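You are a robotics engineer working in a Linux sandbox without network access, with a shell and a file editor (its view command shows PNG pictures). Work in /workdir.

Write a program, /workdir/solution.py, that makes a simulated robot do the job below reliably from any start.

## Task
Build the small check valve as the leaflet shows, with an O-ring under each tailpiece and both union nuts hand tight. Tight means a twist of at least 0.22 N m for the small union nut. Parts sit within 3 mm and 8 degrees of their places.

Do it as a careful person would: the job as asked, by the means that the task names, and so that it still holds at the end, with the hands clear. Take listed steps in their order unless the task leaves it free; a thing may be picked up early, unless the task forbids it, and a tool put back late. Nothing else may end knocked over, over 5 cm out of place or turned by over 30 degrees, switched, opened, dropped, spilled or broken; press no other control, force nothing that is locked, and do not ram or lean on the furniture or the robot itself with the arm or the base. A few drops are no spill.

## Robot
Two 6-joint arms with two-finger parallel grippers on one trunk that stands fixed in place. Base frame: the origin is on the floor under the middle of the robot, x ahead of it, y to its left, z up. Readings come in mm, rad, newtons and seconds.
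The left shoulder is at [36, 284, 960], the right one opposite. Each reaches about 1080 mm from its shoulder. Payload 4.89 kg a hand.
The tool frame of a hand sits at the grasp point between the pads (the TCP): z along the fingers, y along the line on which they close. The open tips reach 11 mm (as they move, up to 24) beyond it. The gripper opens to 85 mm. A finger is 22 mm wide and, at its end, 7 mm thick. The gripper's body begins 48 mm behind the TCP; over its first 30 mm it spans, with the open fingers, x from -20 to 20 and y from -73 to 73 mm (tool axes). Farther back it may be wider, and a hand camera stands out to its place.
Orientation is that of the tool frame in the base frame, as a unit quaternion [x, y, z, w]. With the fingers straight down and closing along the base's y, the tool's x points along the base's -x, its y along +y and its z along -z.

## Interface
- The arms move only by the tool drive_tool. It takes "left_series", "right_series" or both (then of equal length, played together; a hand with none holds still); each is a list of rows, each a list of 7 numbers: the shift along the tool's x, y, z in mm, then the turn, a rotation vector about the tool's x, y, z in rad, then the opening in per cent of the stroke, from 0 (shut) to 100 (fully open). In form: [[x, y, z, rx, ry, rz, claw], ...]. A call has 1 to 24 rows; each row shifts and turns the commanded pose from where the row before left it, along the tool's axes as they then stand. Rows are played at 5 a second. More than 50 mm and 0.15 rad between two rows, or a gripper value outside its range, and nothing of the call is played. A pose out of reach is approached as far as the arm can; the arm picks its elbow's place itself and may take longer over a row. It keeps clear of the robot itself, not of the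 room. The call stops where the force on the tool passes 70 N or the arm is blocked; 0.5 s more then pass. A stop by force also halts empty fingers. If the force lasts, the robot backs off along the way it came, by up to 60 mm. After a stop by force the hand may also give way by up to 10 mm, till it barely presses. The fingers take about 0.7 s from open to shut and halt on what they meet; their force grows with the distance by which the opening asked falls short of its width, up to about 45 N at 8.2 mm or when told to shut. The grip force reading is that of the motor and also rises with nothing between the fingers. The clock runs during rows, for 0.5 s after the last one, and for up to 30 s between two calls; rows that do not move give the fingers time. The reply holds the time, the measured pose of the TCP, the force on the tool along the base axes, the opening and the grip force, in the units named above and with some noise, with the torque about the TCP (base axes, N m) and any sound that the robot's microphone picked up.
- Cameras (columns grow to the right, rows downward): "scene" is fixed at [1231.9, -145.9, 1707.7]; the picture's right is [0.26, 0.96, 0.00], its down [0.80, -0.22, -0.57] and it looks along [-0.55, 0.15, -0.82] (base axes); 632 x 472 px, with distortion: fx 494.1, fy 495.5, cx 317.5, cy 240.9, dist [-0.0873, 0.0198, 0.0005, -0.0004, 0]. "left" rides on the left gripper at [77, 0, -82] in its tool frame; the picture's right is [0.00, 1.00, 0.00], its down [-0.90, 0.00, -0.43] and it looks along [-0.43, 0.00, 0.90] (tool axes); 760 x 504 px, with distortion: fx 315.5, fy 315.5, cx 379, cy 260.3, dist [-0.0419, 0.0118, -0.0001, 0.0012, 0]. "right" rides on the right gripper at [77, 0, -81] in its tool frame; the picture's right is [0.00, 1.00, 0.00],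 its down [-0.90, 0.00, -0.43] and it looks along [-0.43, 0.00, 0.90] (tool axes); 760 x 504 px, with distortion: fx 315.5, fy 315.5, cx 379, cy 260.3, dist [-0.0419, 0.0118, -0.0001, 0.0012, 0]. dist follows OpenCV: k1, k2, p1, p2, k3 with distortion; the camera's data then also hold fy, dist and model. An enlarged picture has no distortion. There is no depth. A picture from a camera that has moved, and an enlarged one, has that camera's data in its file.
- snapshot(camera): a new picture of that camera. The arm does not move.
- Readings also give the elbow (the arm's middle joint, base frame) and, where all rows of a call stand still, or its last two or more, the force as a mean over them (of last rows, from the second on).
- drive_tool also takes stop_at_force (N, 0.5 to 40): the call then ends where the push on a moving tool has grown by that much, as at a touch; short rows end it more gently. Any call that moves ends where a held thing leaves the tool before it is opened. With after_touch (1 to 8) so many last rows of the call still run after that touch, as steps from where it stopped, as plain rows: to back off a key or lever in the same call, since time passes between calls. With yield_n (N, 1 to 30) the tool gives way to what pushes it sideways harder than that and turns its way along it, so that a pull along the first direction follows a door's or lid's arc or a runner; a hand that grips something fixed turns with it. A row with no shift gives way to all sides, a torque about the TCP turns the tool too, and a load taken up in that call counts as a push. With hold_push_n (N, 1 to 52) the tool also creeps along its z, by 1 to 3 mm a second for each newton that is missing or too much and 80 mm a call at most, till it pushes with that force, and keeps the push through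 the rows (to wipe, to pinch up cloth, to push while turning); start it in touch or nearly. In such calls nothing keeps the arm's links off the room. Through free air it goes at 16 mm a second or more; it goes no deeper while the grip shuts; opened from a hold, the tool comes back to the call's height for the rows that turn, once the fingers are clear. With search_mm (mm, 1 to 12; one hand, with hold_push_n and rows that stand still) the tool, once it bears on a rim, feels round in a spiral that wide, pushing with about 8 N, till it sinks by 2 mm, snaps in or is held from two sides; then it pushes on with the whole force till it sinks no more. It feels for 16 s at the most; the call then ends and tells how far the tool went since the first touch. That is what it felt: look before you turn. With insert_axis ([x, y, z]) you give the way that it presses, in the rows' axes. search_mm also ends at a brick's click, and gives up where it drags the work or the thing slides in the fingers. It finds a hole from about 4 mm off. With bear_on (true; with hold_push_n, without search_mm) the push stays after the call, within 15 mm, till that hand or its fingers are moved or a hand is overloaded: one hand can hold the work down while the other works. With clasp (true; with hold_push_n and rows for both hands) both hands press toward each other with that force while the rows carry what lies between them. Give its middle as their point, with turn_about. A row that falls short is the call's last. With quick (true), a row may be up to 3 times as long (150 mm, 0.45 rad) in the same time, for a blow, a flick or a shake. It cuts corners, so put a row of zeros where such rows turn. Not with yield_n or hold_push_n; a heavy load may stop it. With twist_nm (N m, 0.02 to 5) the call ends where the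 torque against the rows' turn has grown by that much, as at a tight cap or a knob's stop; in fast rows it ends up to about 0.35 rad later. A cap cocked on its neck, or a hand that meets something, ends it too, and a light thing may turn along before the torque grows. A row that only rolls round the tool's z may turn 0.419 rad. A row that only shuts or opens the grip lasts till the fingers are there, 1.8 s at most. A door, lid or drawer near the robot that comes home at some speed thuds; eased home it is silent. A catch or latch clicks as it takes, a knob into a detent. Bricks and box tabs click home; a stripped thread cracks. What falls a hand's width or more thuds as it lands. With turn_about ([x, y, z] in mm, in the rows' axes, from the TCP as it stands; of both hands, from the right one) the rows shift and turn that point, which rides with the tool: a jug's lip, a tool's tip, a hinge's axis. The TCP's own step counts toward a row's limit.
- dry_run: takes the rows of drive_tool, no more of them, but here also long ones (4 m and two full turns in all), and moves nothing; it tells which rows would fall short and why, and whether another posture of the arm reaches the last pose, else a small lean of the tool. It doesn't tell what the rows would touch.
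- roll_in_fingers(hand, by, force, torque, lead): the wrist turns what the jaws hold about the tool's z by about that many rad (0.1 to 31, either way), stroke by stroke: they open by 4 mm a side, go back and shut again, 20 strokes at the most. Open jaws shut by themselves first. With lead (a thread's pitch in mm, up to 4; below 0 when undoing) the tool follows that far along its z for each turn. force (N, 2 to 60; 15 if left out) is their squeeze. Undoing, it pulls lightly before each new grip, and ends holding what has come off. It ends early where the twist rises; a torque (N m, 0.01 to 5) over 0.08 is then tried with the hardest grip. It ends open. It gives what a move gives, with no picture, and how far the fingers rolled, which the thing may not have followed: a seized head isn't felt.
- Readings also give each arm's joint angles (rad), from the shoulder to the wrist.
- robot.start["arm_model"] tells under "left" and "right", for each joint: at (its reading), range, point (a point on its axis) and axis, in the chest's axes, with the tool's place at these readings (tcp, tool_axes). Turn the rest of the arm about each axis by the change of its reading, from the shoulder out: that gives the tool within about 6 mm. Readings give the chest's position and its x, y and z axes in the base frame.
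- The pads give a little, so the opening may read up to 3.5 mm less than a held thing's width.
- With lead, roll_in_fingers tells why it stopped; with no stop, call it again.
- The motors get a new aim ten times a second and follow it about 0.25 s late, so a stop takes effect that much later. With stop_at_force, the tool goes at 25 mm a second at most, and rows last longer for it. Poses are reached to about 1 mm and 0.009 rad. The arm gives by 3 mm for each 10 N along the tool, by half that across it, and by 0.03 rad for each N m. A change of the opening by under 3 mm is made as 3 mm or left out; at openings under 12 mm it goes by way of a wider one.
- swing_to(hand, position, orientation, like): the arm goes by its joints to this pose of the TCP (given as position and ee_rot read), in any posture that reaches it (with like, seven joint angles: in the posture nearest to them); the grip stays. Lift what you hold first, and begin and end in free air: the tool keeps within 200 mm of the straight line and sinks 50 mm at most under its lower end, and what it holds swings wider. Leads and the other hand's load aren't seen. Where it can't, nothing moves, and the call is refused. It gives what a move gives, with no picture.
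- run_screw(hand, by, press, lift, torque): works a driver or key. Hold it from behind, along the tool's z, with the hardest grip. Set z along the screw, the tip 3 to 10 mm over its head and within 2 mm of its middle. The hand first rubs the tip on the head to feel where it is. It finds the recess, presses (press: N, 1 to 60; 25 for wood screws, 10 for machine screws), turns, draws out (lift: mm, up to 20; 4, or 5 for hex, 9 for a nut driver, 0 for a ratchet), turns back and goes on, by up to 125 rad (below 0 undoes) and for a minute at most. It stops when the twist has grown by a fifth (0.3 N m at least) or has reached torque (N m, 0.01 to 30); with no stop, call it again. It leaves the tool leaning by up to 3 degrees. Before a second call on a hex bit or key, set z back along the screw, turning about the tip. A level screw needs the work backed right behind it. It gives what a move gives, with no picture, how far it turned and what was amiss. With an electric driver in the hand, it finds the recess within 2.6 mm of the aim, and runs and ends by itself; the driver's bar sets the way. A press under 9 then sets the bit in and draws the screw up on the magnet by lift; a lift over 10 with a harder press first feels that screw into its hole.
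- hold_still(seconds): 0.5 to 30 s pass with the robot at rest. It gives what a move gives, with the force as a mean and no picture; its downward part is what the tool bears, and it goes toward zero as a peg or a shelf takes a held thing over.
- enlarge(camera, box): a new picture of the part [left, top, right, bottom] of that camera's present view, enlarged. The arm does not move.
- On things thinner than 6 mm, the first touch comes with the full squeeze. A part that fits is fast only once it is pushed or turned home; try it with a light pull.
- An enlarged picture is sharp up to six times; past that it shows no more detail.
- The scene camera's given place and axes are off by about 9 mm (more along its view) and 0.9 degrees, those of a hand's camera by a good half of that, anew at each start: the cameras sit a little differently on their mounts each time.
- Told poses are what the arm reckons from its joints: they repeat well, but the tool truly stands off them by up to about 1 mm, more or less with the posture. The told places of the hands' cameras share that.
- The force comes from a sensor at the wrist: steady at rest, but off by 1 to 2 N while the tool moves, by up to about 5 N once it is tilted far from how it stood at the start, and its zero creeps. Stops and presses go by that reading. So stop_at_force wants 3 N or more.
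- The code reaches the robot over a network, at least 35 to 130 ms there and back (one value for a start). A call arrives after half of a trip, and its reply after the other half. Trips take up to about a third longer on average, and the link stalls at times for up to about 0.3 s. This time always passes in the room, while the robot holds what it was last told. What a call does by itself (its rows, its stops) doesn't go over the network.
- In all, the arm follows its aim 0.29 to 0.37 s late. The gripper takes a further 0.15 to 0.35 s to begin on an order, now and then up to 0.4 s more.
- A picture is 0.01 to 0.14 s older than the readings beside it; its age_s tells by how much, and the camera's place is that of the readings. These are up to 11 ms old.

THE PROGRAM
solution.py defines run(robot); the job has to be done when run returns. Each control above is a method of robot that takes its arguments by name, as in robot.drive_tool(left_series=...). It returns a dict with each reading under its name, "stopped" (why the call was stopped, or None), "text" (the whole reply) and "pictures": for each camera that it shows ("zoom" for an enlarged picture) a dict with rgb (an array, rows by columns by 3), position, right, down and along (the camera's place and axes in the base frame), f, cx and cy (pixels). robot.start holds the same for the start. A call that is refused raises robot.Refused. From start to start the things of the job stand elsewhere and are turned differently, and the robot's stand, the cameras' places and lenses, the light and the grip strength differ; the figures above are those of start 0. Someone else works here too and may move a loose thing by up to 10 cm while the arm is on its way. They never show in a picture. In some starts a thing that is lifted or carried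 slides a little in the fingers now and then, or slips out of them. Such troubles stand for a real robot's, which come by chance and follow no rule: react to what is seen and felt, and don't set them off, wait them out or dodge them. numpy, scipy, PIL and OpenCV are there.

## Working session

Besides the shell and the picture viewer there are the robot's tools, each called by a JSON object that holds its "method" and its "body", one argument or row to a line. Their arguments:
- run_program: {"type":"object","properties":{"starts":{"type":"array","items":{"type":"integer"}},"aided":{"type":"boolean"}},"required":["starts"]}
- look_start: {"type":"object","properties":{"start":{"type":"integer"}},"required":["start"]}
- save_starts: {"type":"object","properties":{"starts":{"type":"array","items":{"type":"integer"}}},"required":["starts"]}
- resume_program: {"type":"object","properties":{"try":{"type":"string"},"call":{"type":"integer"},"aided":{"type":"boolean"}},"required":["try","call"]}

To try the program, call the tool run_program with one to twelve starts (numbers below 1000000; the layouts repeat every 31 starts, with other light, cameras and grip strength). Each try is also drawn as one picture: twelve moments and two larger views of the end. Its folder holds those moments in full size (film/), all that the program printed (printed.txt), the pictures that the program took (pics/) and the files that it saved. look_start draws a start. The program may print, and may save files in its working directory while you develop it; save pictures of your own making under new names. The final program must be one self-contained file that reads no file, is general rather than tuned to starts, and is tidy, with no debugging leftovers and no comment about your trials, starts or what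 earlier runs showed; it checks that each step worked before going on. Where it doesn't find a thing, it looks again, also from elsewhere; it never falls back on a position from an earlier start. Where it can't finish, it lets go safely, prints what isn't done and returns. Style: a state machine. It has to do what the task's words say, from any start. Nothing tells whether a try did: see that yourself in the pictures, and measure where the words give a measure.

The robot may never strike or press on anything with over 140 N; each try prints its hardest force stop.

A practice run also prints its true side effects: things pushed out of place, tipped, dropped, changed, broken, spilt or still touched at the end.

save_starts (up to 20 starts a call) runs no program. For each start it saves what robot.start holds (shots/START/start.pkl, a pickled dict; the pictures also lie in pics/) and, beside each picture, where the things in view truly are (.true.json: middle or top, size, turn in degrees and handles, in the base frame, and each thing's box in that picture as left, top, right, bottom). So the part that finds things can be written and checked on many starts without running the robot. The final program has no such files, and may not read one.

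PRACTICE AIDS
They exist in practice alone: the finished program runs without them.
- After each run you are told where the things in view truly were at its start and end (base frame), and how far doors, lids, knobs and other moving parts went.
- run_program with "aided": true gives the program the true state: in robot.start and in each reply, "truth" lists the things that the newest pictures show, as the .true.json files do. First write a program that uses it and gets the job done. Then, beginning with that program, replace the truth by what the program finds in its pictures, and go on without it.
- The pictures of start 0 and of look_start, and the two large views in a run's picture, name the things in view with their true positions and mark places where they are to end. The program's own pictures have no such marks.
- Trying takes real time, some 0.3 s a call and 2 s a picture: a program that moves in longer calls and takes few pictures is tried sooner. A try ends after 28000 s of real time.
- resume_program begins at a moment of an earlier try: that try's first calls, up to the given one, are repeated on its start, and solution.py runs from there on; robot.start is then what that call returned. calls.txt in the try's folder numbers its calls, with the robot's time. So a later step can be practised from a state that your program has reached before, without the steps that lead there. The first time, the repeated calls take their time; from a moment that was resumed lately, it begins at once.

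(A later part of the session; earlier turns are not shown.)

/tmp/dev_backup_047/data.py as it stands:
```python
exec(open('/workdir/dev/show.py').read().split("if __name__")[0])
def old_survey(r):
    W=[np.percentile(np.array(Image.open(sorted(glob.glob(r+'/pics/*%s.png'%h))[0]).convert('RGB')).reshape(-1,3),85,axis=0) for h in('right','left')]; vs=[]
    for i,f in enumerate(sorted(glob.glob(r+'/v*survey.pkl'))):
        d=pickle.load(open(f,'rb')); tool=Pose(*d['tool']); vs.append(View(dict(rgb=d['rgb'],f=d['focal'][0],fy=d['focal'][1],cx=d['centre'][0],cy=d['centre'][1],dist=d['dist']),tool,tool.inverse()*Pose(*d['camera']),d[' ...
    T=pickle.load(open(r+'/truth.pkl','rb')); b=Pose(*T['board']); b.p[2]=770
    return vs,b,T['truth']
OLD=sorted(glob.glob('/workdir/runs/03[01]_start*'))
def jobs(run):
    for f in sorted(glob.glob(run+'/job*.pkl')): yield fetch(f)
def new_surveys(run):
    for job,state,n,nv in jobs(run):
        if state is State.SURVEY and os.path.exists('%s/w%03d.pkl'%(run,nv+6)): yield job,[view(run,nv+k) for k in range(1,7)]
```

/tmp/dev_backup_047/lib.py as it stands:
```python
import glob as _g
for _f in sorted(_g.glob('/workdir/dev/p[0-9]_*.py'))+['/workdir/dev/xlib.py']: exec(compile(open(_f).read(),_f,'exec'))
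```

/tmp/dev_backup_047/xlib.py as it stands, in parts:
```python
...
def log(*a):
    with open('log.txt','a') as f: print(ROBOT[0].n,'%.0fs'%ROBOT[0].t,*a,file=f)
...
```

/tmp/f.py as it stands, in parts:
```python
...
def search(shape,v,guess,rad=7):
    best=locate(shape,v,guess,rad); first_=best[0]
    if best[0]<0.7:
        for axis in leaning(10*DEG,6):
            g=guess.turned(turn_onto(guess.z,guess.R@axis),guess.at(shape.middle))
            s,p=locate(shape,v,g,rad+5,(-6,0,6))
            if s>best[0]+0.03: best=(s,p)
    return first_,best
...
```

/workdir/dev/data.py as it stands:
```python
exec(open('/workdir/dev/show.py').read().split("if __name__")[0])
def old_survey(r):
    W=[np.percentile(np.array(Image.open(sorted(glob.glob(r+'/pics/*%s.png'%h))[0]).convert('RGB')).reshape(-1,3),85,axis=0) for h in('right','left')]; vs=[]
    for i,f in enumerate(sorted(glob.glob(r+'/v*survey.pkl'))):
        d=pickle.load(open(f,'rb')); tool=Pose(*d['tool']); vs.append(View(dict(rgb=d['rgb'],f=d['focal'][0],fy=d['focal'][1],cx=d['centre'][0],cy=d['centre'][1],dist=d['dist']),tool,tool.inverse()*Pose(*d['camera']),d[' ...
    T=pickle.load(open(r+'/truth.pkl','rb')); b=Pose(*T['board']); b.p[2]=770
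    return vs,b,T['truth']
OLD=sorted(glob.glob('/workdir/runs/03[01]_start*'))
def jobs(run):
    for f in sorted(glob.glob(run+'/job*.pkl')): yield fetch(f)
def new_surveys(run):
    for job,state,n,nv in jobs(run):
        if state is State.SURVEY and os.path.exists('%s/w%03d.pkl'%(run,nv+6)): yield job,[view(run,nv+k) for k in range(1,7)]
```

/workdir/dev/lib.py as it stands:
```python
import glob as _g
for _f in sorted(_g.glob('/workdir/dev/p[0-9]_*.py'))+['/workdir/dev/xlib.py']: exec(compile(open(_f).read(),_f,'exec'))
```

```bash
cd /workdir; cat > dev/lg.sh <<'E'
#!/bin/bash
# lg.sh RUN [from [to]]: repeated fits of the same pictures are cut down to the best one
awk -v a=${2:-0} -v b=${3:-99999} '$1+0>=a && $1+0<=b' /workdir/runs/${1/_/_start}/log.txt | sed 's/  */ /g; s/true-est/T/; s/\[ /[/g; s/ \]/]/g' | python3 -c "
import sys,re
last=None;best=None
for l in sys.stdin:
    m=re.match(r'\d+ \d+s (measure \S+ \[[^\]]*\]|(?:sight|shed|pick|hold|measure_hold|face_nut|check_hold) \S+ \d+) (\d\.\d+)',l)
    key=m and m.group(1)
    if best and key!=last: print(best[1],end=''); best=None
    if m:
        if not best or float(m.group(2))>best[0]: best=(float(m.group(2)),l)
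    else: print(l,end='')
    last=key
if best: print(best[1],end='')
" | cut -c1-${W:-150}
E
cat dev/ring_stat.py; python3 dev/ring_stat.py 048 | cut -c1-220; cat dev/x_off.py
```

```text
exec(open('/workdir/dev/data.py').read())
import sys
for run in sorted(sum((glob.glob('/workdir/runs/%s_start*'%a) for a in sys.argv[1:]),[])):
    try: R=list(records(run))
    except Exception as e: continue
    out=[]; last=None
    sh=[r for r in R if r['by']=='shed_ring' or (r['name']=='locate' and r['by'] not in('pick','sight'))]
    seen=set(); prev=-9
    for r in sh:
        n=r['views'][0]
        if n in seen: continue
        seen.add(n)
        v=view(run,n); place=r['args'][1]; c=place.at(O_RING.shape.middle)
        T=[t for t in r['truth'] if t['name']=='thin o-ring']; B=[t for t in r['truth'] if t['name']=='clear valve body']
        if not T or not B: continue
        t=min(T,key=lambda t:norm(vec(*t['centre'])-c)); b=vec(*B[0]['centre'])+52*UP
        print(run[-12:],n,'+' if n==prev+1 else ' ','place-mouth',((c-b)@v.tool.R).round(1),'ring-mouth',((vec(*t['centre'])-b)@v.tool.R).round(1),'t',t['tilt'],'lean %.0f'%(angle_between(v.tool.z,-UP)/DEG))
        prev=n
/048_start78 88   place-mouth [-0.  -1.2 -2.9] ring-mouth [-0.3 -0.9  0.2] t 0 lean 11
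/048_start78 125   place-mouth [-1.1  2.5 -2.2] ring-mouth [-1.8  3.3 -1.6] t 0 lean 11
/048_start78 154   place-mouth [-0.   0.4 -1.7] ring-mouth [0. 0. 1.] t 180 lean 0
/048_start79 72   place-mouth [ 0.4 -1.5 -4.5] ring-mouth [ 0.  -0.3 -0.9] t 0 lean 21
/048_start79 109   place-mouth [-0.9  3.3 -2.8] ring-mouth [-1.3  3.6 -1.6] t 0 lean 9
/048_start79 119   place-mouth [ 0.1 -0.1 -2.9] ring-mouth [ 0.9  0.4 -5. ] t 0 lean 1
/048_start79 120 + place-mouth [ 0.1 -0.1 -2.9] ring-mouth [ 0.9  0.4 -5. ] t 0 lean 1
/048_start79 121 + place-mouth [ 0.1 -0.1 -2.9] ring-mouth [ 0.9  0.4 -5. ] t 0 lean 1
/048_start79 122 + place-mouth [ 0.1 -0.1 -2.9] ring-mouth [ 1.5  1.6 -1. ] t 0 lean 1
/048_start80 72   place-mouth [-0.4  0.2 -4.7] ring-mouth [ 5.8 -0.3 -2. ] t 0 lean 11
/048_start80 82   place-mouth [-0.8 -3.  -3.9] ring-mouth [-0.  -0.2 -1. ] t 0 lean 11
/048_start80 119   place-mouth [-3.3  0.6 -4.1] ring-mouth [-3.7 -1.6 -0.7] t 0 lean 13
/048_start80 129   place-mouth [-0.1 -0.1 -2.2] ring-mouth [0. 0. 0.] t 0 lean 1
/048_start81 72   place-mouth [ 1.3 -1.2 -2.5] ring-mouth [ 0.  -0.2 -1. ] t 0 lean 11
/048_start81 119   place-mouth [-1.3 -5.2 -1.8] ring-mouth [-2.4 -5.2  0. ] t 0 lean 11
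/048_start81 140   place-mouth [ 0.2  0.2 -2.2] ring-mouth [0. 0. 0.] t 0 lean 1
/048_start82 83   place-mouth [-4.7 -6.8 -4. ] ring-mouth [-4.4 -6.  -0.5] t 0 lean 15
/048_start82 93   place-mouth [-0.5 -1.3 -5.1] ring-mouth [-0.1 -0.3 -1. ] t 0 lean 15
/048_start82 130   place-mouth [ 0.9  0.4 -3. ] ring-mouth [0. 0. 0.] t 0 lean 11
/048_start83 72   place-mouth [ 4.8 -2.4 -2.8] ring-mouth [ 4.9 -1.5 -0.6] t 0 lean 11
/048_start83 90   place-mouth [ 0.3  0.1 -2.2] ring-mouth [ 1.  -0.1  0. ] t 0 lean 1
/048_start83 132   place-mouth [-0.5 -0.9 -3.5] ring-mouth [0. 0. 0.] t 0 lean 11
/048_start84 72   place-mouth [-0.3 -0.9 -4.1] ring-mouth [-0.  -0.2 -1. ] t 0 lean 12
/048_start84 109   place-mouth [ 0.7 -3.2 -2.8] ring-mouth [-0.2 -4.6 -0.1] t 0 lean 11
/048_start84 119   place-mouth [-0.2  0.6 -1.5] ring-mouth [0. 0. 0.] t 0 lean 0
/048_start85 72   place-mouth [ 0.8 -1.5 -3.4] ring-mouth [ 0.  -0.2 -1. ] t 0 lean 11
/048_start87 86   place-mouth [ 0.3 -1.6 -4.6] ring-mouth [ 0.1  0.7 -1.2] t 0 lean 16
/048_start88 80   place-mouth [ 0.7 -0.4 -3.9] ring-mouth [ 0.4  0.7 -1.2] t 0 lean 11
/048_start88 117   place-mouth [ 0.6  3.8 -3.1] ring-mouth [-0.5  5.2 -1.6] t 0 lean 8
/048_start88 127   place-mouth [ 1.  -0.5 -2.2] ring-mouth [ 1.   0.5 -4. ] t 3 lean 1
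/048_start88 128 + place-mouth [ 1.  -0.5 -2.2] ring-mouth [ 1.   0.5 -4. ] t 3 lean 1
/048_start88 129 + place-mouth [ 1.  -0.5 -2.2] ring-mouth [ 1.   0.5 -4. ] t 3 lean 1
/048_start88 130 + place-mouth [ 1.  -0.5 -2.2] ring-mouth [ 1.4  1.8 -1. ] t 0 lean 1
/048_start89 98   place-mouth [-0.5 -1.4 -4.3] ring-mouth [-0.3 -1.1 -0.8] t 0 lean 10
/048_start89 135   place-mouth [-1.9 -2.  -2.7] ring-mouth [-3.1 -2.8 -0.5] t 0 lean 11
/048_start89 145   place-mouth [-0.8 -1.1 -1.3] ring-mouth [0. 0. 0.] t 0 lean 1

_FT=Job.find_top
def _ft(s,arm,*a):
    o=_FT(s,arm,*a); s.off=0*UP
    if not a and s.todo[0] is O_RING and len(s.todo)==WHICH[0] and not getattr(s,'forced',0):
        s.forced=1; s.off=heading(WHICH[1])*WHICH[2]; s.valve.pose=s.valve.pose.shifted(s.off); log('FORCED')
    return o
Job.find_top=_ft
_In=Job.insert
def _ins(s):
    s.off=0*UP
    try: return _In(s)
    finally: s.valve.pose=s.valve.pose.shifted(-s.off)
Job.insert=_ins
_run=run; WHICH=[0,0,0]
def run(robot):
    g=np.random.default_rng(int(robot.start['left_position'][0]*10)); WHICH[:]=g.choice([3,3,6]),g.uniform(0,7),g.uniform(2.5,5.5); _run(robot)
```

```bash
cd /workdir; W=170 dev/lg.sh 048_80 | grep -n -i 'PRINT\|== ' | tail -n 32 | cut -c1-140
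```

```text
157:465 774s == TURN_OVER O-ring
161:483 821s == STAND O-ring
163:490 832s == FETCH O-ring
169:505 856s == INSERT O-ring
180:523 882s == CHECK O-ring
183:529 891s == FETCH O-ring
189:548 918s == INSERT O-ring
199:567 943s == CHECK O-ring
201:573 951s == PRESS O-ring
205:582 968s == FETCH tailpiece
211:597 991s == INSERT tailpiece
215:609 1011s == CHECK tailpiece
217:615 1020s == FETCH union nut
224:633 1055s PRINT fetch: the right arm was stopped: stopped in row 9 (right hand): the held thing left the tool; the commanded pose is now
226:633 1055s == RECOVER union nut
227:636 1064s == SURVEY union nut
229:659 1104s == STAND union nut
231:666 1125s == FETCH union nut
238:682 1156s PRINT fetch: the right arm was stopped: stopped in row 24 (right hand): the held thing left the tool; the commanded pose is no
240:682 1156s == RECOVER union nut
241:685 1163s == SURVEY union nut
243:706 1196s PRINT survey: the valve's body is not in sight
245:706 1196s == RECOVER union nut
246:709 1215s == SURVEY union nut
248:730 1250s PRINT survey: the valve's body is not in sight
250:730 1250s == RECOVER union nut
251:733 1268s == SURVEY union nut
253:756 1308s == STAND union nut
255:763 1328s == FETCH union nut
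262:779 1355s PRINT fetch: the right arm was stopped: stopped in row 6 (right hand): the held thing left the tool; the commanded pose is now
263:779 1355s == FINISH union nut
264:779 1355s PRINT not done: union nut
```

```bash
cd /workdir; cat dev/p2_vision.py | sed -n 1,340p
```

```text
# ---------------------------------------------------------------- shapes of the parts and the hand

class Shape:
    """A turned part. Each outline lists (radius, height[, fillet]) anticlockwise, from the part's foot.

    A tint is a measure of colour that is higher in the part than in whatever lies beside it.
    Of a clear part only the silhouette counts as an edge.
    """

    def __init__(self, colour, *outlines, tint=None, clear=False, sphere=False):
        self.colour, self.tint, self.clear, self.sphere, self._sketches = colour, tint, clear, sphere, {}
        self.outlines, polygons = outlines, [self._rounded(outline) for outline in outlines]
        sides = [np.roll(polygon, -1, 0) - polygon for polygon in polygons]
        normals = [unit(side[:, ::-1] * (1, -1)) for side in sides]
        self.corners, self.sides, self.after = (np.concatenate(each) for each in (polygons, sides, normals))
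        self.before = np.concatenate([np.roll(normal, 1, 0) for normal in normals])
        self.radius, self.base, self.height = self.corners[:, 0].max(), self.corners[:, 1].min(), np.ptp(self.corners[:, 1])
        self.middle = (self.base + self.height / 2) * UP
        self.flip = Pose(2 * self.middle, np.diag([1.0, -1.0, -1.0]))
        self.size = np.hypot(2 * self.radius, self.height)
        solid = np.zeros((int(self.height * 10) + 20, int(self.radius * 10) + 10), np.uint8)
        for polygon in polygons:
            cv2.fillPoly(solid, [np.round((polygon + (0, 1 - self.base)) * 160).astype(np.int32)], 1, shift=4)
        self.solid = cv2.erode(solid, np.ones((5, 5))) > 0
        levels = np.linspace(0.2, self.height - 0.2, int(self.height / 5) + 2)
        radii = [np.nonzero(solid[int(10 * z + 10)])[0].max(initial=0) / 10 for z in levels]
        self.hull = np.array([r * heading(turn) + (self.base + z) * UP for r, z in zip(radii, levels)
                              for turn in np.linspace(0, 2 * np.pi, int(self.radius * 1.3), endpoint=False)])

    @staticmethod
    def _rounded(outline):
        points = []
        for i, (r, z, *fillet) in enumerate(outline):
            corner = vec(r, z)
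            back, on = (unit(vec(*outline[j % len(outline)][:2]) - corner) for j in (i - 1, i + 1))
            arc = np.linspace(0, np.pi / 2, 7)
            points += ([corner + 0.999 * fillet[0] * (back * (1 - np.sin(t)) + on * (1 - np.cos(t))) for t in arc]
                       if fillet else [corner])
        return np.array(points)

    def edges(self, eye, count=48):
        """Points, directions and outward normals of the creases and outlines that the eye sees (part's frame)."""
        turn = (np.arange(count) + 0.5) * 2 * np.pi / count
        outward = eye[0] * np.cos(turn) + eye[1] * np.sin(turn) - self.corners[:, :1]
        upward = eye[2] - self.corners[:, 1:]
        a, b = (n[:, :1] * outward + n[:, 1:] * upward for n in (self.before, self.after))
        sharp = ((self.before * self.after).sum(1) < 0.75)[:, None]
        i, j = np.nonzero(((a * b < 0) | (sharp & (a > 0) & (b > 0))) & (self.corners[:, :1] > 0.1))
        places, turns, ways = [self.corners[i]], [turn[j]], [np.c_[-np.sin(turn[j]), np.cos(turn[j]), 0 * j]]
        outs = [self.before[i] + self.after[i]]
        for k in np.nonzero((norm(self.sides) > 3.2) & (abs(self.after[:, 0]) > 0.9))[0]:
            (r, z), side = self.corners[k], self.sides[k]
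            cosine = (r - self.after[k, 1] / self.after[k, 0] * (eye[2] - z)) / max(norm(eye[:2]), 1e-6)
            if abs(cosine) < 1:
                n = int(norm(side) / 2)
                for g in bearing(eye) + np.arccos(cosine) * vec(1, -1):
                    places.append(self.corners[k] + (np.arange(n)[:, None] + 0.5) / n * side)
                    turns.append(np.full(n, g))
                    outs.append(np.tile(self.after[k], (n, 1)))
                    ways.append(np.tile(unit(side[0] * heading(g) + side[1] * UP), (n, 1)))
        places, turns, ways, outs = (np.concatenate(each) for each in (places, turns, ways, outs))
        points, outs = (np.c_[v[:, 0] * np.cos(turns), v[:, 0] * np.sin(turns), v[:, 1]] for v in (places, outs))
        steps = np.arange(-self.size if self.clear else 0.6, self.size, 0.8)
        sight = points[:, None] + unit(eye - points)[:, None] * steps[:, None]
        row = np.clip(((sight[..., 2] - self.base) * 10 + 10.5).astype(int), 0, len(self.solid) - 1)
        column = np.minimum((np.hypot(sight[..., 0], sight[..., 1]) * 10 + 0.5).astype(int), self.solid.shape[1] - 1)
        seen = ~self.solid[row, column].any(1)
        return points[seen], ways[seen], outs[seen]

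    def sketch(self, eye):
        """The edges as a far eye in about that direction sees them; quick."""
        eye = eye - self.middle
        slant = round(angle_between(eye, UP) / 0.1)
        if slant not in self._sketches:
            far = self.middle + 380 * vec(np.sin(0.1 * slant), 0, np.cos(0.1 * slant))
            edges = np.array(self.edges(far, 36))
            self._sketches[slant] = edges[:, np.linspace(0, edges.shape[1] - 1, min(80, edges.shape[1])).astype(int)]
        return self._sketches[slant] @ rot(UP * bearing(eye)).T


def band(inner, outer, low, high, fillet=None):
    extra = (fillet,) if fillet else ()
    return [(r, z, *extra) for r, z in ((inner, low), (outer, low), (outer, high), (inner, high))]


def darkness(rgb):
    return rgb @ np.float32([-0.58, -0.58, -0.58])


def redness(rgb):
    return rgb @ np.float32([0.8, -0.6, -0.3])


def warmth(rgb):
    return rgb @ np.float32([0.7, 0, -0.7])


def purpleness(rgb):
    return np.minimum(rgb @ np.float32([200, -500, 300]) / (rgb[..., 1] + 25), 70)


CAMERA_AXES = axes_from(vec(-0.43, 0, 0.903), vec(0, 1, 0))
CAMERA_MOUNT = Pose(vec(76.6, 0, -82), CAMERA_AXES)
STROKE = 85.0


def fingertip(width):
    """How far the fingertips reach beyond the TCP at this opening."""
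    return np.sqrt(57.1 ** 2 - (width / 2 - 5.5) ** 2) - 33.0


def hand_boxes(width):
    """Lowest and highest corners of boxes round the pads, their backs and links, the palm and the camera."""
    y, z = width / 2, fingertip(width)
    one = np.array([[(-11, y, z - 38), (11, y + 7.5, z)],
                    [(-8, y + 7, z - 40), (8, y + 13.5, z - 6)],
                    [(-19, y, z - 70), (19, y + 35, z - 38)]])
    other = one.copy()
    other[:, :, 1] = -one[:, ::-1, 1]
    return np.r_[one, other, [[(-20, -73, -100), (20, 73, -48)], [(-38, -38, -150), (38, 38, -94)],
                              [(30, -20, -125), (99, 20, -80)], [(-55, -18, -120), (-30, 18, -83)]]]


# ---------------------------------------------------------------- pictures

WHITE_LEVEL = 170


def has_colour(image, colour):
    """Where a white-balanced image shows this colour."""
    r, g, b = np.moveaxis(image / WHITE_LEVEL, -1, 0)
    tests = {"purple": lambda: (b - g > 0.1 * g + 0.02) & (r > 0.93 * g),
             "orange": lambda: (r > 1.6 * g) & (g > 1.15 * b),
             "white": lambda: (g > 0.42) & (abs(r - b) < 0.28 * g),
             "grey": lambda: (g < 0.62) & (abs(r - b) < 0.13),
             "black": lambda: g < 0.5,
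             "white or purple": lambda: tests["white"]() | tests["purple"]()}
    return tests[colour]()


class View:
    """A hand camera's picture, with the pose and the opening of that hand."""

    def __init__(self, picture, tool, mount, width, white):
        self.rgb, self.tool, self.width = picture["rgb"], tool, width
        self.camera = tool * mount
        self.focal = vec(picture["f"], picture.get("fy", picture["f"]))
        self.centre = vec(picture["cx"], picture["cy"])
        self.dist = np.array(picture.get("dist", np.zeros(5)), float)
        self.image = cv2.GaussianBlur((self.rgb * (WHITE_LEVEL / white)).astype(np.float32), (0, 0), 0.9)
        self.extent = vec(*self.rgb.shape[1::-1])
        self._orientation = {}

    def project(self, points, camera=None):
        q = (camera or self.camera).local(points)
        x, y = q[..., 0] / q[..., 2], q[..., 1] / q[..., 2]
        k1, k2, p1, p2, k3 = self.dist
        r = x * x + y * y
        gain = 1 + r * (k1 + r * (k2 + r * k3))
        bent = [x * gain + 2 * p1 * x * y + p2 * (r + 2 * x * x), y * gain + p1 * (r + 2 * y * y) + 2 * p2 * x * y]
        return np.stack(bent, -1) * self.focal + self.centre

    def scale(self, point):
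        """Pixels per mm at that point."""
        return self.focal[0] / self.camera.local(point)[2]

    def shows(self, points):
        """Which points lie in the picture and not behind a finger."""
        pixels = self.project(points)
        inside = np.all((pixels > 2) & (pixels < self.extent - 3), -1) & (self.camera.local(points)[..., 2] > 20)
        eye, ends = self.tool.local(self.camera.p), self.tool.local(points)
        for box in hand_boxes(self.width)[:7] + vec(-0.4, 0.4)[:, None]:
            shares = np.sort((box - eye) / (ends - eye + 1e-9)[..., None, :], -2)
            enter, leave = shares[..., 0, :].max(-1), shares[..., 1, :].min(-1)
            inside &= (enter > leave) | (enter > 1)
        return inside

    def colours(self, pixels):
        flat = np.clip(pixels, -9e3, 9e3).reshape(-1, pixels.shape[-2], 2).astype(np.float32)
        found = cv2.remap(self.image, flat[..., 0], flat[..., 1], cv2.INTER_CUBIC, borderMode=cv2.BORDER_REPLICATE)
        return found.reshape(pixels.shape[:-1] + (3,))

    def outline(self, shape, pose, count=48):
        """The part's edges in this picture: points in the part's frame, their pixels and their normals."""
        edges = shape.edges(pose.local(self.camera.p), count)
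        shown = self.shows(pose.at(edges[0]))
        points, ways, outs = (each[shown] for each in edges)
        pixels = self.project(pose.at(points))
        along, outward = (self.project(pose.at(points + 0.05 * each)) - pixels for each in (ways, outs))
        normals = unit(along)[:, ::-1] * (-1, 1)
        return points, pixels, normals * np.where((normals * outward).sum(1) < 0, -1, 1)[:, None]

    def nearest_edges(self, pixels, normals, reach, tint):
        """Offset and strength of the best edge along each normal."""
        steps = np.arange(-np.ceil(reach) - 1, np.ceil(reach) + 1.01, 0.5)
        line = pixels[:, None] + steps[:, None] * normals[:, None]
        along = (normals[:, ::-1] * (-1, 1))[:, None]
        profile = sum(self.colours(line + k * along) for k in (-3, -1.5, 0, 1.5, 3)) / 5
        change = 2 * np.gradient(tint(profile) if tint else profile, axis=1)
        slope = np.maximum(-change, 0) if tint else norm(change)
        peak = (slope[:, 1:-1] >= slope[:, :-2]) & (slope[:, 1:-1] >= slope[:, 2:])
        merit = peak * np.sqrt(slope[:, 1:-1]) * np.exp(-(steps[1:-1] / reach) ** 2)
        best = 1 + merit.argmax(1)
        a, b, c = (slope[np.arange(len(pixels)), best + k] for k in (-1, 0, 1))
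        return steps[best] + 0.25 * np.clip((a - c) / np.minimum(a - 2 * b + c, -1e-6), -1, 1), b * peak.any(1)

    def orientation(self, shrink, tint):
        """Edge directions in the shrunk picture, as long as the edge is clear; doubled angles without a tint."""
        if (shrink, tint) not in self._orientation:
            small = cv2.resize(self.image, None, fx=1 / shrink, fy=1 / shrink, interpolation=cv2.INTER_AREA)
            gx, gy = (cv2.Sobel(tint(small) if tint else small, -1, *order) / 8 for order in ((1, 0), (0, 1)))
            if tint:
                ways = -np.dstack([gx, gy])
            else:
                ways = np.dstack([(gx * gx - gy * gy).sum(2), 2 * (gx * gy).sum(2)])
            ways /= norm(ways)[..., None] + (6 if tint else 12)
            self._orientation[shrink, tint] = cv2.GaussianBlur(ways, (0, 0), 0.7)
        return self._orientation[shrink, tint]

    def creases(self):
        """Doubled edge angles, weighted by how far each edge stands out from its surroundings."""
        gx, gy = (cv2.Sobel(self.image, -1, *order) / 8 for order in ((1, 0), (0, 1)))
        doubled = np.dstack([(gx * gx - gy * gy).sum(2), 2 * (gx * gy).sum(2)])
        strength = np.sqrt(norm(doubled))
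        return (unit(doubled) * (strength / (cv2.GaussianBlur(strength, (0, 0), 3) + 1))[..., None]).astype(np.float32)


def slide(shape, view, pose, radius, grain=0.5):
    """Moves the pose across the line of sight to where the picture's edges agree best. Gives (merit, pose)."""
    middle = pose.at(shape.middle)
    points, pixels, normals = view.outline(shape, pose, 36)
    if len(points) < 20:
        return 0.0, pose
    shrink = max(1, round(view.scale(middle) * grain))
    reach = int(radius * view.scale(middle) / shrink) + 1
    field_ = view.orientation(shrink, shape.tint)
    cells = np.round((pixels + 0.5) / shrink - 0.5).astype(int)
    low, high = cells.min(0), cells.max(0)
    stencil = np.zeros((*(high - low + 1)[::-1], 2), np.float32)
    doubled = np.c_[normals[:, 0] ** 2 - normals[:, 1] ** 2, 2 * normals[:, 0] * normals[:, 1]]
    np.add.at(stencil, tuple((cells - low).T[::-1]), (normals if shape.tint else doubled) / len(points))
    window = cv2.warpAffine(field_, np.float32([[1, 0, reach - low[0]], [0, 1, reach - low[1]]]),
                            tuple(int(n) for n in high - low + 1 + 2 * reach), flags=cv2.INTER_NEAREST)
    _, merit, _, spot = cv2.minMaxLoc(cv2.matchTemplate(window, stencil, cv2.TM_CCORR))
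    return merit, pose.shifted(view.camera.R[:, :2] @ (vec(*spot) - reach) * shrink / view.scale(middle))


def nudged(pose, shape, x):
    """The pose shifted by x[:3] and tipped about the part's middle, so far that 20 mm away it moves by x[3:]."""
    tip = np.eye(3) if shape.sphere else rot(pose.R[:, :2] @ x[3:] / 20)
    return pose.turned(tip, pose.at(shape.middle)).shifted(x[:3])


def fit(shape, views, pose, reaches=(2, 1.2, 0.7, 0.4, 0.3), firmness=(0.03, 0.03)):
    """Draws the part's edges onto those of the pictures. Gives (share of edges found, pose)."""
    share = 0.0
    for reach in reaches:
        slopes, misses, weights = [], [], []
        for view in views:
            points, pixels, normals = view.outline(shape, pose)
            if len(points) < 10:
                continue
            scale = view.scale(pose.at(shape.middle))
            offsets, strengths = view.nearest_edges(pixels, normals, max(2, reach * scale), shape.tint)
            moved = [view.project(nudged(pose, shape, 0.01 * x).at(points)) for x in np.eye(5)]
            slopes.append(((np.array(moved) - pixels) * normals).sum(2).T * 100 / scale)
            misses.append(offsets / scale)
            weights.append(np.clip((strengths - 1) / 4, 0, 1))
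        if not slopes:
            return 0.0, pose
        slopes, misses, weights = (np.concatenate(each) for each in (slopes, misses, weights))
        x, spread = np.zeros(5), reach
        for _ in range(8):
            trust = weights / (1 + ((misses - slopes @ x) / spread) ** 2)
            stiffness = slopes.T @ (trust[:, None] * slopes) + np.diag(np.repeat(firmness, (3, 2)))
            x, spread = np.linalg.solve(stiffness, slopes.T @ (trust * misses)), max(0.25 * reach, 0.6 * spread)
        pose = nudged(pose, shape, x)
        share = np.mean(np.minimum(2 * weights, 1) * (abs(misses - slopes @ x) < 0.25))
    return share, pose


def locate(shape, view, pose, radius, depths=(0,), **options):
    """Looks for the part within radius of the pose, also that much nearer or farther, and fits it."""
    sight = unit(pose.at(shape.middle) - view.camera.p)
    starts = sorted((slide(shape, view, pose.shifted(depth * sight), radius) for depth in depths), key=first)
    return max((fit(shape, [view], start, **options) for _, start in starts[-2:]), key=first)


def triangulate(eyes, points, slack=0.02):
    """The point nearest to all sight lines; along each line its own guess counts a little."""
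    holds = [np.eye(3) - (1 - slack) * np.outer(*[unit(point - eye)] * 2) for eye, point in zip(eyes, points)]
    return np.linalg.solve(sum(holds), sum(hold @ point for hold, point in zip(holds, points)))


def measure(shape, views, guess, radius):
    """The part's pose from pictures of different sides, within radius of a guess: (share of edges found, pose)."""
    found = [locate(shape, view, guess, radius, reaches=(3, 2))[1] for view in views]
    middle = triangulate([view.camera.p for view in views], [pose.at(shape.middle) for pose in found])
    return fit(shape, views, guess.shifted(middle - guess.at(shape.middle)), reaches=(4, 3, 2, 1.2, 0.7, 0.4, 0.3))


def find_circles(views, circles, frame, span):
    """Shifts the frame in its plane, by up to span, onto these (radius, height) circles. Gives (merit, frame).

    Clear plastic is full of mirrored edges; only its true creases are whole circles in every picture.
    """
    turn = np.arange(72) * np.pi / 36
    ring = np.c_[np.cos(turn), np.sin(turn), 0 * turn]
    points = np.concatenate([r * ring + z * UP for r, z in circles])
    ways = np.tile(np.cross(UP, ring), (len(circles), 1))
    fields, step = [view.creases() for view in views], 0.2
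    for _ in range(3):
        offsets = np.array(list(itertools.product(np.arange(-span, span + step / 2, step), repeat=2)))
        merit = np.zeros(len(offsets))
        for view, creases in zip(views, fields):
            shown = view.shows(frame.at(points))
            if shown.sum() < 20:
                continue
            pixels = view.project(frame.at(points[shown]))
            slopes = np.array([view.project(frame.at(points[shown] + each)) - pixels for each in (X, Y)], np.float32)
            along = unit(view.project(frame.at((points + 0.05 * ways)[shown])) - pixels)
            doubled = np.c_[along[:, 1] ** 2 - along[:, 0] ** 2, -2 * along[:, 0] * along[:, 1]].astype(np.float32)
            for part in np.array_split(np.arange(len(offsets)), len(offsets) // 5000 + 1):
                spots = (pixels + np.tensordot(offsets[part], slopes, 1)).astype(np.float32)
                found = cv2.remap(creases, spots[..., 0], spots[..., 1], cv2.INTER_LINEAR)
                merit[part] += np.tensordot(found, doubled, 2) / len(pixels) / len(views)
        frame = frame.shifted(frame.R[:, :2] @ offsets[merit.argmax()])
        span, step = 2 * step, step / 2
    return merit.max(), frame
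```

```bash
cd /workdir; W=190 dev/lg.sh 048_80 615 710 | grep -v SETBACK; python3 dev/show.py 2>&1 | tail -2; cat dev/show.py
```

```text
615 1020s measure TAILPIECE [139, 140] 0.73 [700.8 -60.3 903.7] d [0.3 0.8 0.5] [0.4 -0.3] T [0.1 -0.7 -0.2] t0
615 1020s == FETCH union nut
623 1039s measure NUT [141, 142] 0.94 [1001.4 -114.1 765.9] d [1. 1. -3.2] [12. -0.2] T [0.1 0.2 -0.6] t12
623 1039s grasp right cost 40 lean 35 tilt 23 0.4s
626 1044s pick NUT 143 0.98 d(tool) [-0.1 -0.1 -0.1] [-32.8 -0.2] w 64.8 T [-0. 0.2 -0.8] t12
629 1049s feel pick False short [-0.2 0.1 -0.3] at [997.7 -114. 792.8] w 64.8
632 1053s sight NUT 144 0.96 d(tool) [-0.2 -0.2 -0.3] [-33.1 0.5] w 51.7 T [-1. 0.3 -0.7] t12
633 1055s !! stopped in row 9 (right hand): the held thing left the tool; the comma thud
633 1055s PRINT fetch: the right arm was stopped: stopped in row 9 (right hand): the held thing left the tool; the commanded pose is now the measured one
633 1055s == RECOVER union nut
636 1064s == SURVEY union nut
659 1104s survey body [701 -61 850] t0 | n nut [1053 -122 772] t0
659 1104s == STAND union nut
666 1125s measure FIG [151, 152] 0.52 [700.7 -62.2 799.] d [0.2 -1.1 1.1] [0.3 0.6] T [0.1 0.7 0.] t180
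666 1125s == FETCH union nut
673 1138s measure NUT [153, 154] 0.81 [1055. -120.1 784.7] d [0.5 0.4 1.2] [0. 0. -1.] T [-0. 0.1 -0.7] t180
673 1138s grasp right cost 200 lean 135 tilt 45 0.3s
676 1142s pick NUT 155 0.92 d(tool) [-0.3 0.1 0.] [40.5 0.1] w 64.0 T [-0.2 -0.1 -0.9] t180
678 1146s feel pick False short [-0.2 0. -0.4] at [1045. -125.7 784.2] w 64.0
681 1150s sight NUT 156 0.85 d(tool) [-0.9 0.2 0.5] [40.4 0.3] w 52.1 T [-0.4 -0. -0.9] t180
682 1156s !! stopped in row 24 (right hand): the held thing left the tool; the comm thud
682 1156s PRINT fetch: the right arm was stopped: stopped in row 24 (right hand): the held thing left the tool; the commanded pose is now the measured one
682 1156s == RECOVER union nut
685 1163s == SURVEY union nut
706 1196s survey n nut [906 -52 783] t0
706 1196s PRINT survey: the valve's body is not in sight
706 1196s == RECOVER union nut
709 1215s == SURVEY union nut
                       ~~~~~~~~^^^
IndexError: list index out of range
# show.py RUN cols width n n n ...: views with the fitted outlines
exec(open('/workdir/dev/lib.py').read())
import glob
def records(run):
    f=open(run+'/rec.pkl','rb'); out=[]
    while f.peek(1): out.append(_U(f).load())
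    return out
if __name__=='__main__':
    ims=[]; cols,w=int(sys.argv[1]),int(sys.argv[2])
    for a in sys.argv[3:]:
        if '_' in a: run=glob.glob('/workdir/runs/'+a.replace('_','_start'))[0]; R=records(run); continue
        plain=a.endswith('p'); n=int(a.strip('p')); v=view(run,n)
        pairs=[(r['args'][0],r['out'][1]) for r in R if n in r['views'] and r['name']!='circles']
        im=overlay(v,*([] if plain else pairs[:1] if len(pairs)>2 else pairs)); cv2.putText(im,a,(8,30),0,1,(255,0,0),2); ims.append(im)
    tile(ims,cols,w)
```

```bash
cd /workdir; W=190 dev/lg.sh 048_80 750 790 | grep -v SETBACK; grep -c . runs/048_start80/calls.txt; sed -n '630,634p;679,683p;776,780p' runs/048_start80/calls.txt | cut -c1-260; python3 dev/show.py 3 520 048_80 143 144 156 
```

```text
756 1308s survey body [699 -61 850] t0 | n nut [905 -52 783] t0
756 1308s == STAND union nut
763 1328s measure FIG [175, 176] 0.48 [700.5 -62.2 799.] d [1.7 -1. 1.1] [0.4 0.6] T [0.2 0.6 0.] t180
763 1328s == FETCH union nut
770 1339s measure NUT [177, 178] 0.87 [905.6 -51.2 794.5] d [0.2 0.1 -2.7] [0. 0. -1.] T [-0.6 0.2 -0.5] t180
770 1339s grasp right cost 201 lean 135 tilt 45 0.3s
773 1345s pick NUT 179 0.89 d(tool) [0. -0.2 -0.3] [40.6 0.1] w 64.4 T [-0.6 0.5 -0.6] t180
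775 1349s feel pick False short [-0.3 0.5 -0.2] at [899.6 -60.4 794.2] w 64.4
778 1352s sight NUT 180 0.87 d(tool) [-0.7 0.5 0.] [40.4 0.1] w 51.7 T [-0.3 -0.4 -0.4] t180
779 1355s !! stopped in row 6 (right hand): the held thing left the tool; the comma 
779 1355s PRINT fetch: the right arm was stopped: stopped in row 6 (right hand): the held thing left the tool; the commanded pose is now the measured one
779 1355s == FINISH union nut
779 1355s PRINT not done: union nut
782 1364s end 1
782
630 1051.3 s drive_tool
631 1052.7 s drive_tool
632 1052.8 s enlarge
633 1055.2 s drive_tool
634 1056.8 s drive_tool
679 1148.2 s drive_tool
680 1149.6 s drive_tool
681 1149.7 s enlarge
682 1155.7 s drive_tool
683 1157.0 s drive_tool
776 1351.1 s drive_tool
777 1352.5 s drive_tool
778 1352.6 s enlarge
779 1355.0 s drive_tool
780 1356.5 s drive_tool
```

View /tmp/a.png

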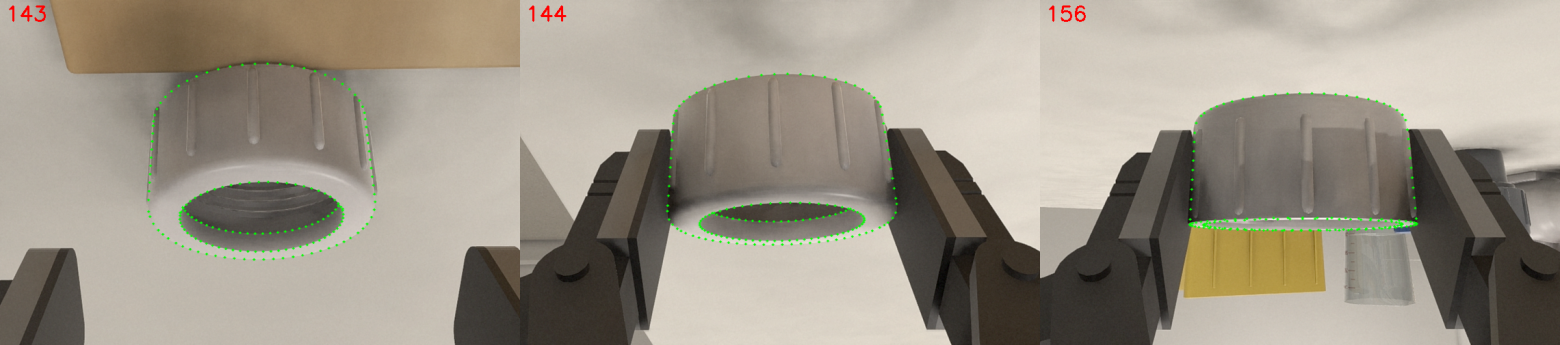

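```bash
cd /workdir; cat > dev/e23.py <<'E'
import glob,re,collections,sys
S=collections.defaultdict(lambda:[0,0]); ev=[]
for run in sorted(glob.glob('/workdir/runs/04[0-9]_start*')+glob.glob('/workdir/runs/05[0-9]_start*')+glob.glob('/workdir/runs/03[0-9]_start*')):
    try: L=open(run+'/log.txt').read().splitlines()
    except: continue
    lean=None; cur=None; out=[]
    for l in L:
        l=re.sub(' +',' ',l).strip()
        m=re.search(r'grasp (\w+) cost (\S+) lean (\d+) tilt (\d+)',l)
        if m: lean=int(m.group(3)); tilt=int(m.group(4)); cur=None
        m=re.match(r'\d+ \d+s pick (\S+) ',l)
        if m and lean is not None and cur is None:
            cur=(m.group(1),0 if lean<=16 else 1 if lean<=60 else 2); S[cur][0]+=1
        if 'left the tool' in l and '!!' in l and cur:
            if cur[0]!='O_RING': S[cur][1]+=1; out.append('%s:%d/%d@%s%s'%(cur[0],lean,tilt,l.split()[0],'T' if 'thud' in l else ''))
            cur=None; lean=None
    if out: print(run[-12:],*out)
for k in sorted(S): print(k,S[k])
E
python3 dev/e23.py
```

```text
/036_start63 INLET_UP:90/0@79
/037_start72 NUT:0/0@611T
/040_start69 SEAL:0/2@185
/040_start94 NUT:0/0@434T
045_start101 INLET_UP:75/15@137T
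045_start107 TAILPIECE:0/1@330T
045_start125 TAILPIECE:0/0@324T
/045_start99 CARRIER:0/0@310
046_start127 OUTLET_UP:135/44@79
046_start134 OUTLET_UP:52/37@108
046_start165 OUTLET_UP:135/43@79
/047_start53 CARRIER:0/0@216T
/047_start57 NUT:35/36@701T
/047_start58 CARRIER:60/30@292T
/048_start78 CARRIER:0/0@241
/048_start80 NUT:35/23@633T NUT:135/45@682T NUT:135/45@779
/048_start87 CAGE:8/8@112T
('BALL', 0) [61, 0]
('CAGE', 0) [66, 1]
('CAGE', 1) [1, 0]
('CAGE', 2) [6, 0]
('CARRIER', 0) [64, 3]
('CARRIER', 1) [3, 1]
('CARRIER', 2) [2, 0]
('FIG', 0) [7, 0]
('FIG', 1) [1, 0]
('INLET_UP', 0) [36, 0]
('INLET_UP', 1) [20, 0]
('INLET_UP', 2) [56, 2]
('NUT', 0) [94, 2]
('NUT', 1) [24, 2]
('NUT', 2) [2, 2]
('OUTLET_UP', 0) [1, 0]
('OUTLET_UP', 1) [12, 1]
('OUTLET_UP', 2) [14, 2]
('O_RING', 0) [216, 0]
('O_RING', 1) [14, 0]
('SEAL', 0) [63, 1]
('TAILPIECE', 0) [89, 2]
```

```bash
cd /workdir; cat dev/data.py; cat dev/xlib.py | cut -c1-220
```

```text
exec(open('/workdir/dev/show.py').read().split("if __name__")[0])
def old_survey(r):
    W=[np.percentile(np.array(Image.open(sorted(glob.glob(r+'/pics/*%s.png'%h))[0]).convert('RGB')).reshape(-1,3),85,axis=0) for h in('right','left')]; vs=[]
    for i,f in enumerate(sorted(glob.glob(r+'/v*survey.pkl'))):
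        d=pickle.load(open(f,'rb')); tool=Pose(*d['tool']); vs.append(View(dict(rgb=d['rgb'],f=d['focal'][0],fy=d['focal'][1],cx=d['centre'][0],cy=d['centre'][1],dist=d['dist']),tool,tool.inverse()*Pose(*d['camera']),d['width'],W[i//3]))
    T=pickle.load(open(r+'/truth.pkl','rb')); b=Pose(*T['board']); b.p[2]=770
    return vs,b,T['truth']
OLD=sorted(glob.glob('/workdir/runs/03[01]_start*'))
def jobs(run):
    for f in sorted(glob.glob(run+'/job*.pkl')): yield fetch(f)
def new_surveys(run):
    for job,state,n,nv in jobs(run):
        if state is State.SURVEY and os.path.exists('%s/w%03d.pkl'%(run,nv+6)): yield job,[view(run,nv+k) for k in range(1,7)]


# ======== development hooks (not part of the final program)
import pickle, time, os, sys, io
from PIL import Image
np.set_printoptions(precision=2, suppress=True, linewidth=170)
NAMES={'clear valve body':'body','grey ball cage':'cage','orange check ball':'ball','thick seat seal':'seat seal','white seat carrier':'carrier','thin o-ring':'O-ring','small tailpiece':'tailpiece','small union nut':'uni
KINDS={k:v for k,v in globals().items() if isinstance(v,Kind)}
SHAPES={id(v.shape):k for k,v in KINDS.items()}
_G=globals()
_A=assembly; FIG={}
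def kname(o): return next(k for k,v in KINDS.items() if v is o)
def assembly(body,caps):
    o=_A(body,caps); SHAPES[id(o.shape)]='FIG'; FIG[id(o.shape)]=(kname(body),[(kname(k),float(h),w) for k,h,w in caps]); return o
class _P(pickle.Pickler):
    def persistent_id(s,o):
        if isinstance(o,Kind): return ('g',next(k for k,v in KINDS.items() if v is o))
        if isinstance(o,Shape) and id(o) in FIG: return ('f',FIG[id(o)])
        if isinstance(o,Shape): return ('s',SHAPES[id(o)])
        if isinstance(o,State): return ('e',o.name)
        if isinstance(o,type) and _G.get(o.__name__) is o and o.__module__==Pose.__module__: return ('g',o.__name__)
        if isinstance(o,Count): return ('r',0)
        if isinstance(o,Missing): return ('m',(s.persistent_id(o.kind)[1],o.place.tolist()))
class _U(pickle.Unpickler):
    robot=None
    def persistent_load(s,p):
        if p[0]=='f': return assembly(_G[p[1][0]],tuple((_G[k],h,w) for k,h,w in p[1][1])).shape
        if p[0]=='m':
            m=Missing.__new__(Missing); m.kind,m.place=_G[p[1][0]],vec(*p[1][1]); return m
        return {'g':lambda n:_G[n],'s':lambda n:_G[n].shape,'e':lambda n:State[n],'r':lambda n:s.robot}[p[0]](p[1])
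def store(path,o):
    with open(path,'wb') as f: _P(f).dump(o)
def fetch(path,robot=None):
    u=_U(open(path,'rb')); u.robot=robot; return u.load()
def overlay(view,*pairs):
    im=(255*(view.rgb/255.)**.75).astype('uint8')
    for shape,pose in pairs:
        for u in view.outline(shape,pose,60)[1]: cv2.circle(im,tuple(int(x) for x in np.round(u*16)),20,(0,255,0),-1,cv2.LINE_AA,4)
    return im
def tile(ims,cols,w,path='/tmp/a.png'):
    h=int(w*ims[0].shape[0]/ims[0].shape[1]); out=np.zeros((h*((len(ims)+cols-1)//cols),w*cols,3),'uint8')
    for i,m in enumerate(ims): out[i//cols*h:(i//cols+1)*h,i%cols*w:(i%cols+1)*w]=cv2.resize(m,(w,h),interpolation=cv2.INTER_AREA)
    Image.fromarray(out).save(path)
def view(run,n):
    d=fetch('%s/w%03d.pkl'%(run,n)); d['picture']['rgb']=np.array(Image.open(io.BytesIO(d['picture']['rgb'])))
    v=View(**d); v.n=n; return v
def tilt(p): return np.degrees(p.z[:2]).round(1) if p.z[2]>.8 else p.z.round(2)
class Count:
    def __init__(s,r,n=0): s.r=r; s.n=n; s.start=r.start; s.Refused=r.Refused; s.t=0; s.truth=[]; s.views=0
    def __getattr__(s,k):
        f=getattr(s.r,k)
        def g(**kw):
            s.n+=1; r=f(**kw); s.t=r.get('t',s.t); s.truth=r.get('truth',s.truth)
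            if (r.get('stopped') and 'changed by as much' not in r['stopped']) or r.get('heard'): log('   !!',(r.get('stopped') or '')[:70],r.get('heard') or '')
            return r
        return g
ROBOT=[None]
def log(*a):
    with open('log.txt','a') as f: print(ROBOT[0].n,'%.0fs'%ROBOT[0].t,*a,file=f)
def true_of(shape,pose):
    if id(shape) in FIG: shape=INLET_UP.shape
    name=KINDS[SHAPES[id(shape)]].name; c=pose.at(shape.middle)
    T=[(norm(vec(*t['centre'])-c),t) for t in ROBOT[0].truth if NAMES.get(t['name'])==name]
    if not T: return ''
    t=min(T,key=first)[1]; return 'true-est %s t%d'%((vec(*t['centre'])-c).round(1),t['tilt'])
def hook():
    V=View.__init__
    def init(s,picture,tool,mount,width,white):
        V(s,picture,tool,mount,width,white); s.args=dict(picture=picture,tool=tool,mount=mount,width=width,white=white)
    View.__init__=init
    L=Arm.look
    def look(s,*a):
        v=L(s,*a); ROBOT[0].views+=1; v.n=ROBOT[0].views; b=io.BytesIO(); Image.fromarray(v.rgb).save(b,'PNG',compress_level=1)
        store('w%03d.pkl'%v.n,dict(v.args,picture=dict({k:x for k,x in v.args['picture'].items() if k in('f','fy','cx','cy','dist')},rgb=b.getvalue()))); return v
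    Arm.look=look
    def record(name,views,args,out):
        with open('rec.pkl','ab') as f: _P(f).dump(dict(name=name,by=sys._getframe(2).f_code.co_name if '<' not in sys._getframe(2).f_code.co_name else sys._getframe(3).f_code.co_name,views=[v.n for v in views],args=args
    M,Lo,F,PG=measure,locate,find_circles,plan_grasp
    def measure_(shape,views,guess,radius):
        o=M(shape,views,guess,radius); record('measure',views,(shape,guess,radius),o)
        log('  measure',SHAPES[id(shape)],[v.n for v in views],'%.2f'%o[0],o[1].p.round(1),'d',(o[1].at(shape.middle)-guess.at(shape.middle)).round(1),tilt(o[1]),true_of(shape,o[1])); return o
    def locate_(shape,v,pose,radius,*a,**k):
        o=Lo(shape,v,pose,radius,*a,**k); by=sys._getframe(1).f_code.co_name
        by='shed' if by=='<genexpr>' and sys._getframe(2).f_code.co_name=='shed_ring' else by
        if by in('pick','sight','shed'):
            record('locate',[v],(shape,pose,radius),o); h=v.tool.inverse()*o[1]
            log('  '+by,SHAPES[id(shape)],v.n,'%.2f'%o[0],'d(tool)',((o[1].at(shape.middle)-pose.at(shape.middle))@v.tool.R).round(1),np.degrees(h.z[:2]).round(1),'w',v.width,true_of(shape,o[1]))
        return o
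    def circles_(views,circles,frame,span):
        o=F(views,circles,frame,span); record('circles',views,(circles,frame,span),o)
        log('  circles',circles[0][0],[v.n for v in views],'%.2f'%o[0],o[1].p.round(1),'d',(o[1].p-frame.p).round(1)[:2]); return o
    def plan_(bench,arm,thing):
        t=time.time(); o=PG(bench,arm,thing)
        if sys._getframe(1).f_code.co_name=='pick' and o[2]: log('  grasp',arm.side,'cost %.0f lean %.0f tilt %.0f'%(o[0],o[1]/DEG,angle_between(o[2].z,-UP)/DEG),'%.1fs'%(time.time()-t))
        return o
    _G.update(measure=measure_,locate=locate_,find_circles=circles_,plan_grasp=plan_)
    Fe=Arm.feel
    def feel(s,pose,*a):
        o=Fe(s,pose,*a); log('  feel',sys._getframe(1).f_code.co_name,o,'short',(s.pose.p-pose.p).round(1),'at',s.pose.p.round(1),'w',s.width); return o
    Arm.feel=feel
    R=Arm.roll
    def roll(s,*a,**k):
        o=R(s,*a,**k)
        if sys._getframe(1).f_code.co_name=='turn_nut':
            j=sys._getframe(1).f_locals['self']; log('  twist',s.moment,j.holder.moment,'q6 %.2f'%s.q[5],s._read('force'),s.width,[(t['name'][-4:],t['yaw']) for t in ROBOT[0].truth if t['name'] in('clear valve body','sma
        return o
    Arm.roll=roll
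    Fo,Gr=Arm.follow,Arm.grip
    def ringlog(s,what):
        f=sys._getframe(2); by=[f.f_code.co_name,f.f_back.f_code.co_name]
        B=[t for t in ROBOT[0].truth if t['name']=='clear valve body']; T=[t for t in ROBOT[0].truth if t['name']=='thin o-ring']
        if B and T and ('shed_ring' in by or 'centre' in by):
            b=vec(*B[0]['centre'])+52*UP; t=min(T,key=lambda t:norm(vec(*t['centre'])-b)); R=axes_from(-UP,s.pose.R[:,0])
            log('  ring',what,((vec(*t['centre'])-b)@R).round(1),'t',t['tilt'],'tip',((s.pose.at(fingertip(s.width)*UP)-b)@R).round(1),'F',s.force[2],'bt',B[0]['tilt'])
    def follow(s,*a,**k): o=Fo(s,*a,**k); ringlog(s,'moved'); return o
    def grip(s,*a): Gr(s,*a); ringlog(s,'grip')
    Arm.follow,Arm.grip=follow,grip
    I=Job.identify
    def identify(s,survey):
        o=I(s,survey)
        log('  survey',' | '.join('%s %s t%d'%(t.kind.name[-5:],t.middle.round().astype(int),t.tilt/DEG) for t in o)); return o
    Job.identify=identify
RESUME=None
def run(robot):
    hook(); ROBOT[0]=r=Count(robot); import builtins
    _G['print']=lambda *a,**k:(builtins.print(*a,**k),'file' in k or log('PRINT',*a))
    if RESUME and robot.start['t']>1:
        job,state,r.n,r.views=min((fetch(p,r) for p in RESUME),key=lambda j:abs(j[0].worker.readings['t']-robot.start['t'])); job.worker.readings.update(robot.start); job.__dict__.setdefault('nudges',0)
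    else: job,state=Job(r),State.CALIBRATE
    while state is not State.DONE:
        store('job%04d.pkl'%r.n,(job,state,r.n,r.views)); log('==',state.name,job.todo[0].name if job.todo else '')
        try: state=job.step(state)
        except Exception:
            import traceback; log(traceback.format_exc()); print(traceback.format_exc()[-600:]); return
        if state is State.RECOVER: log('SETBACK')
    log('end',len(job.todo))
```

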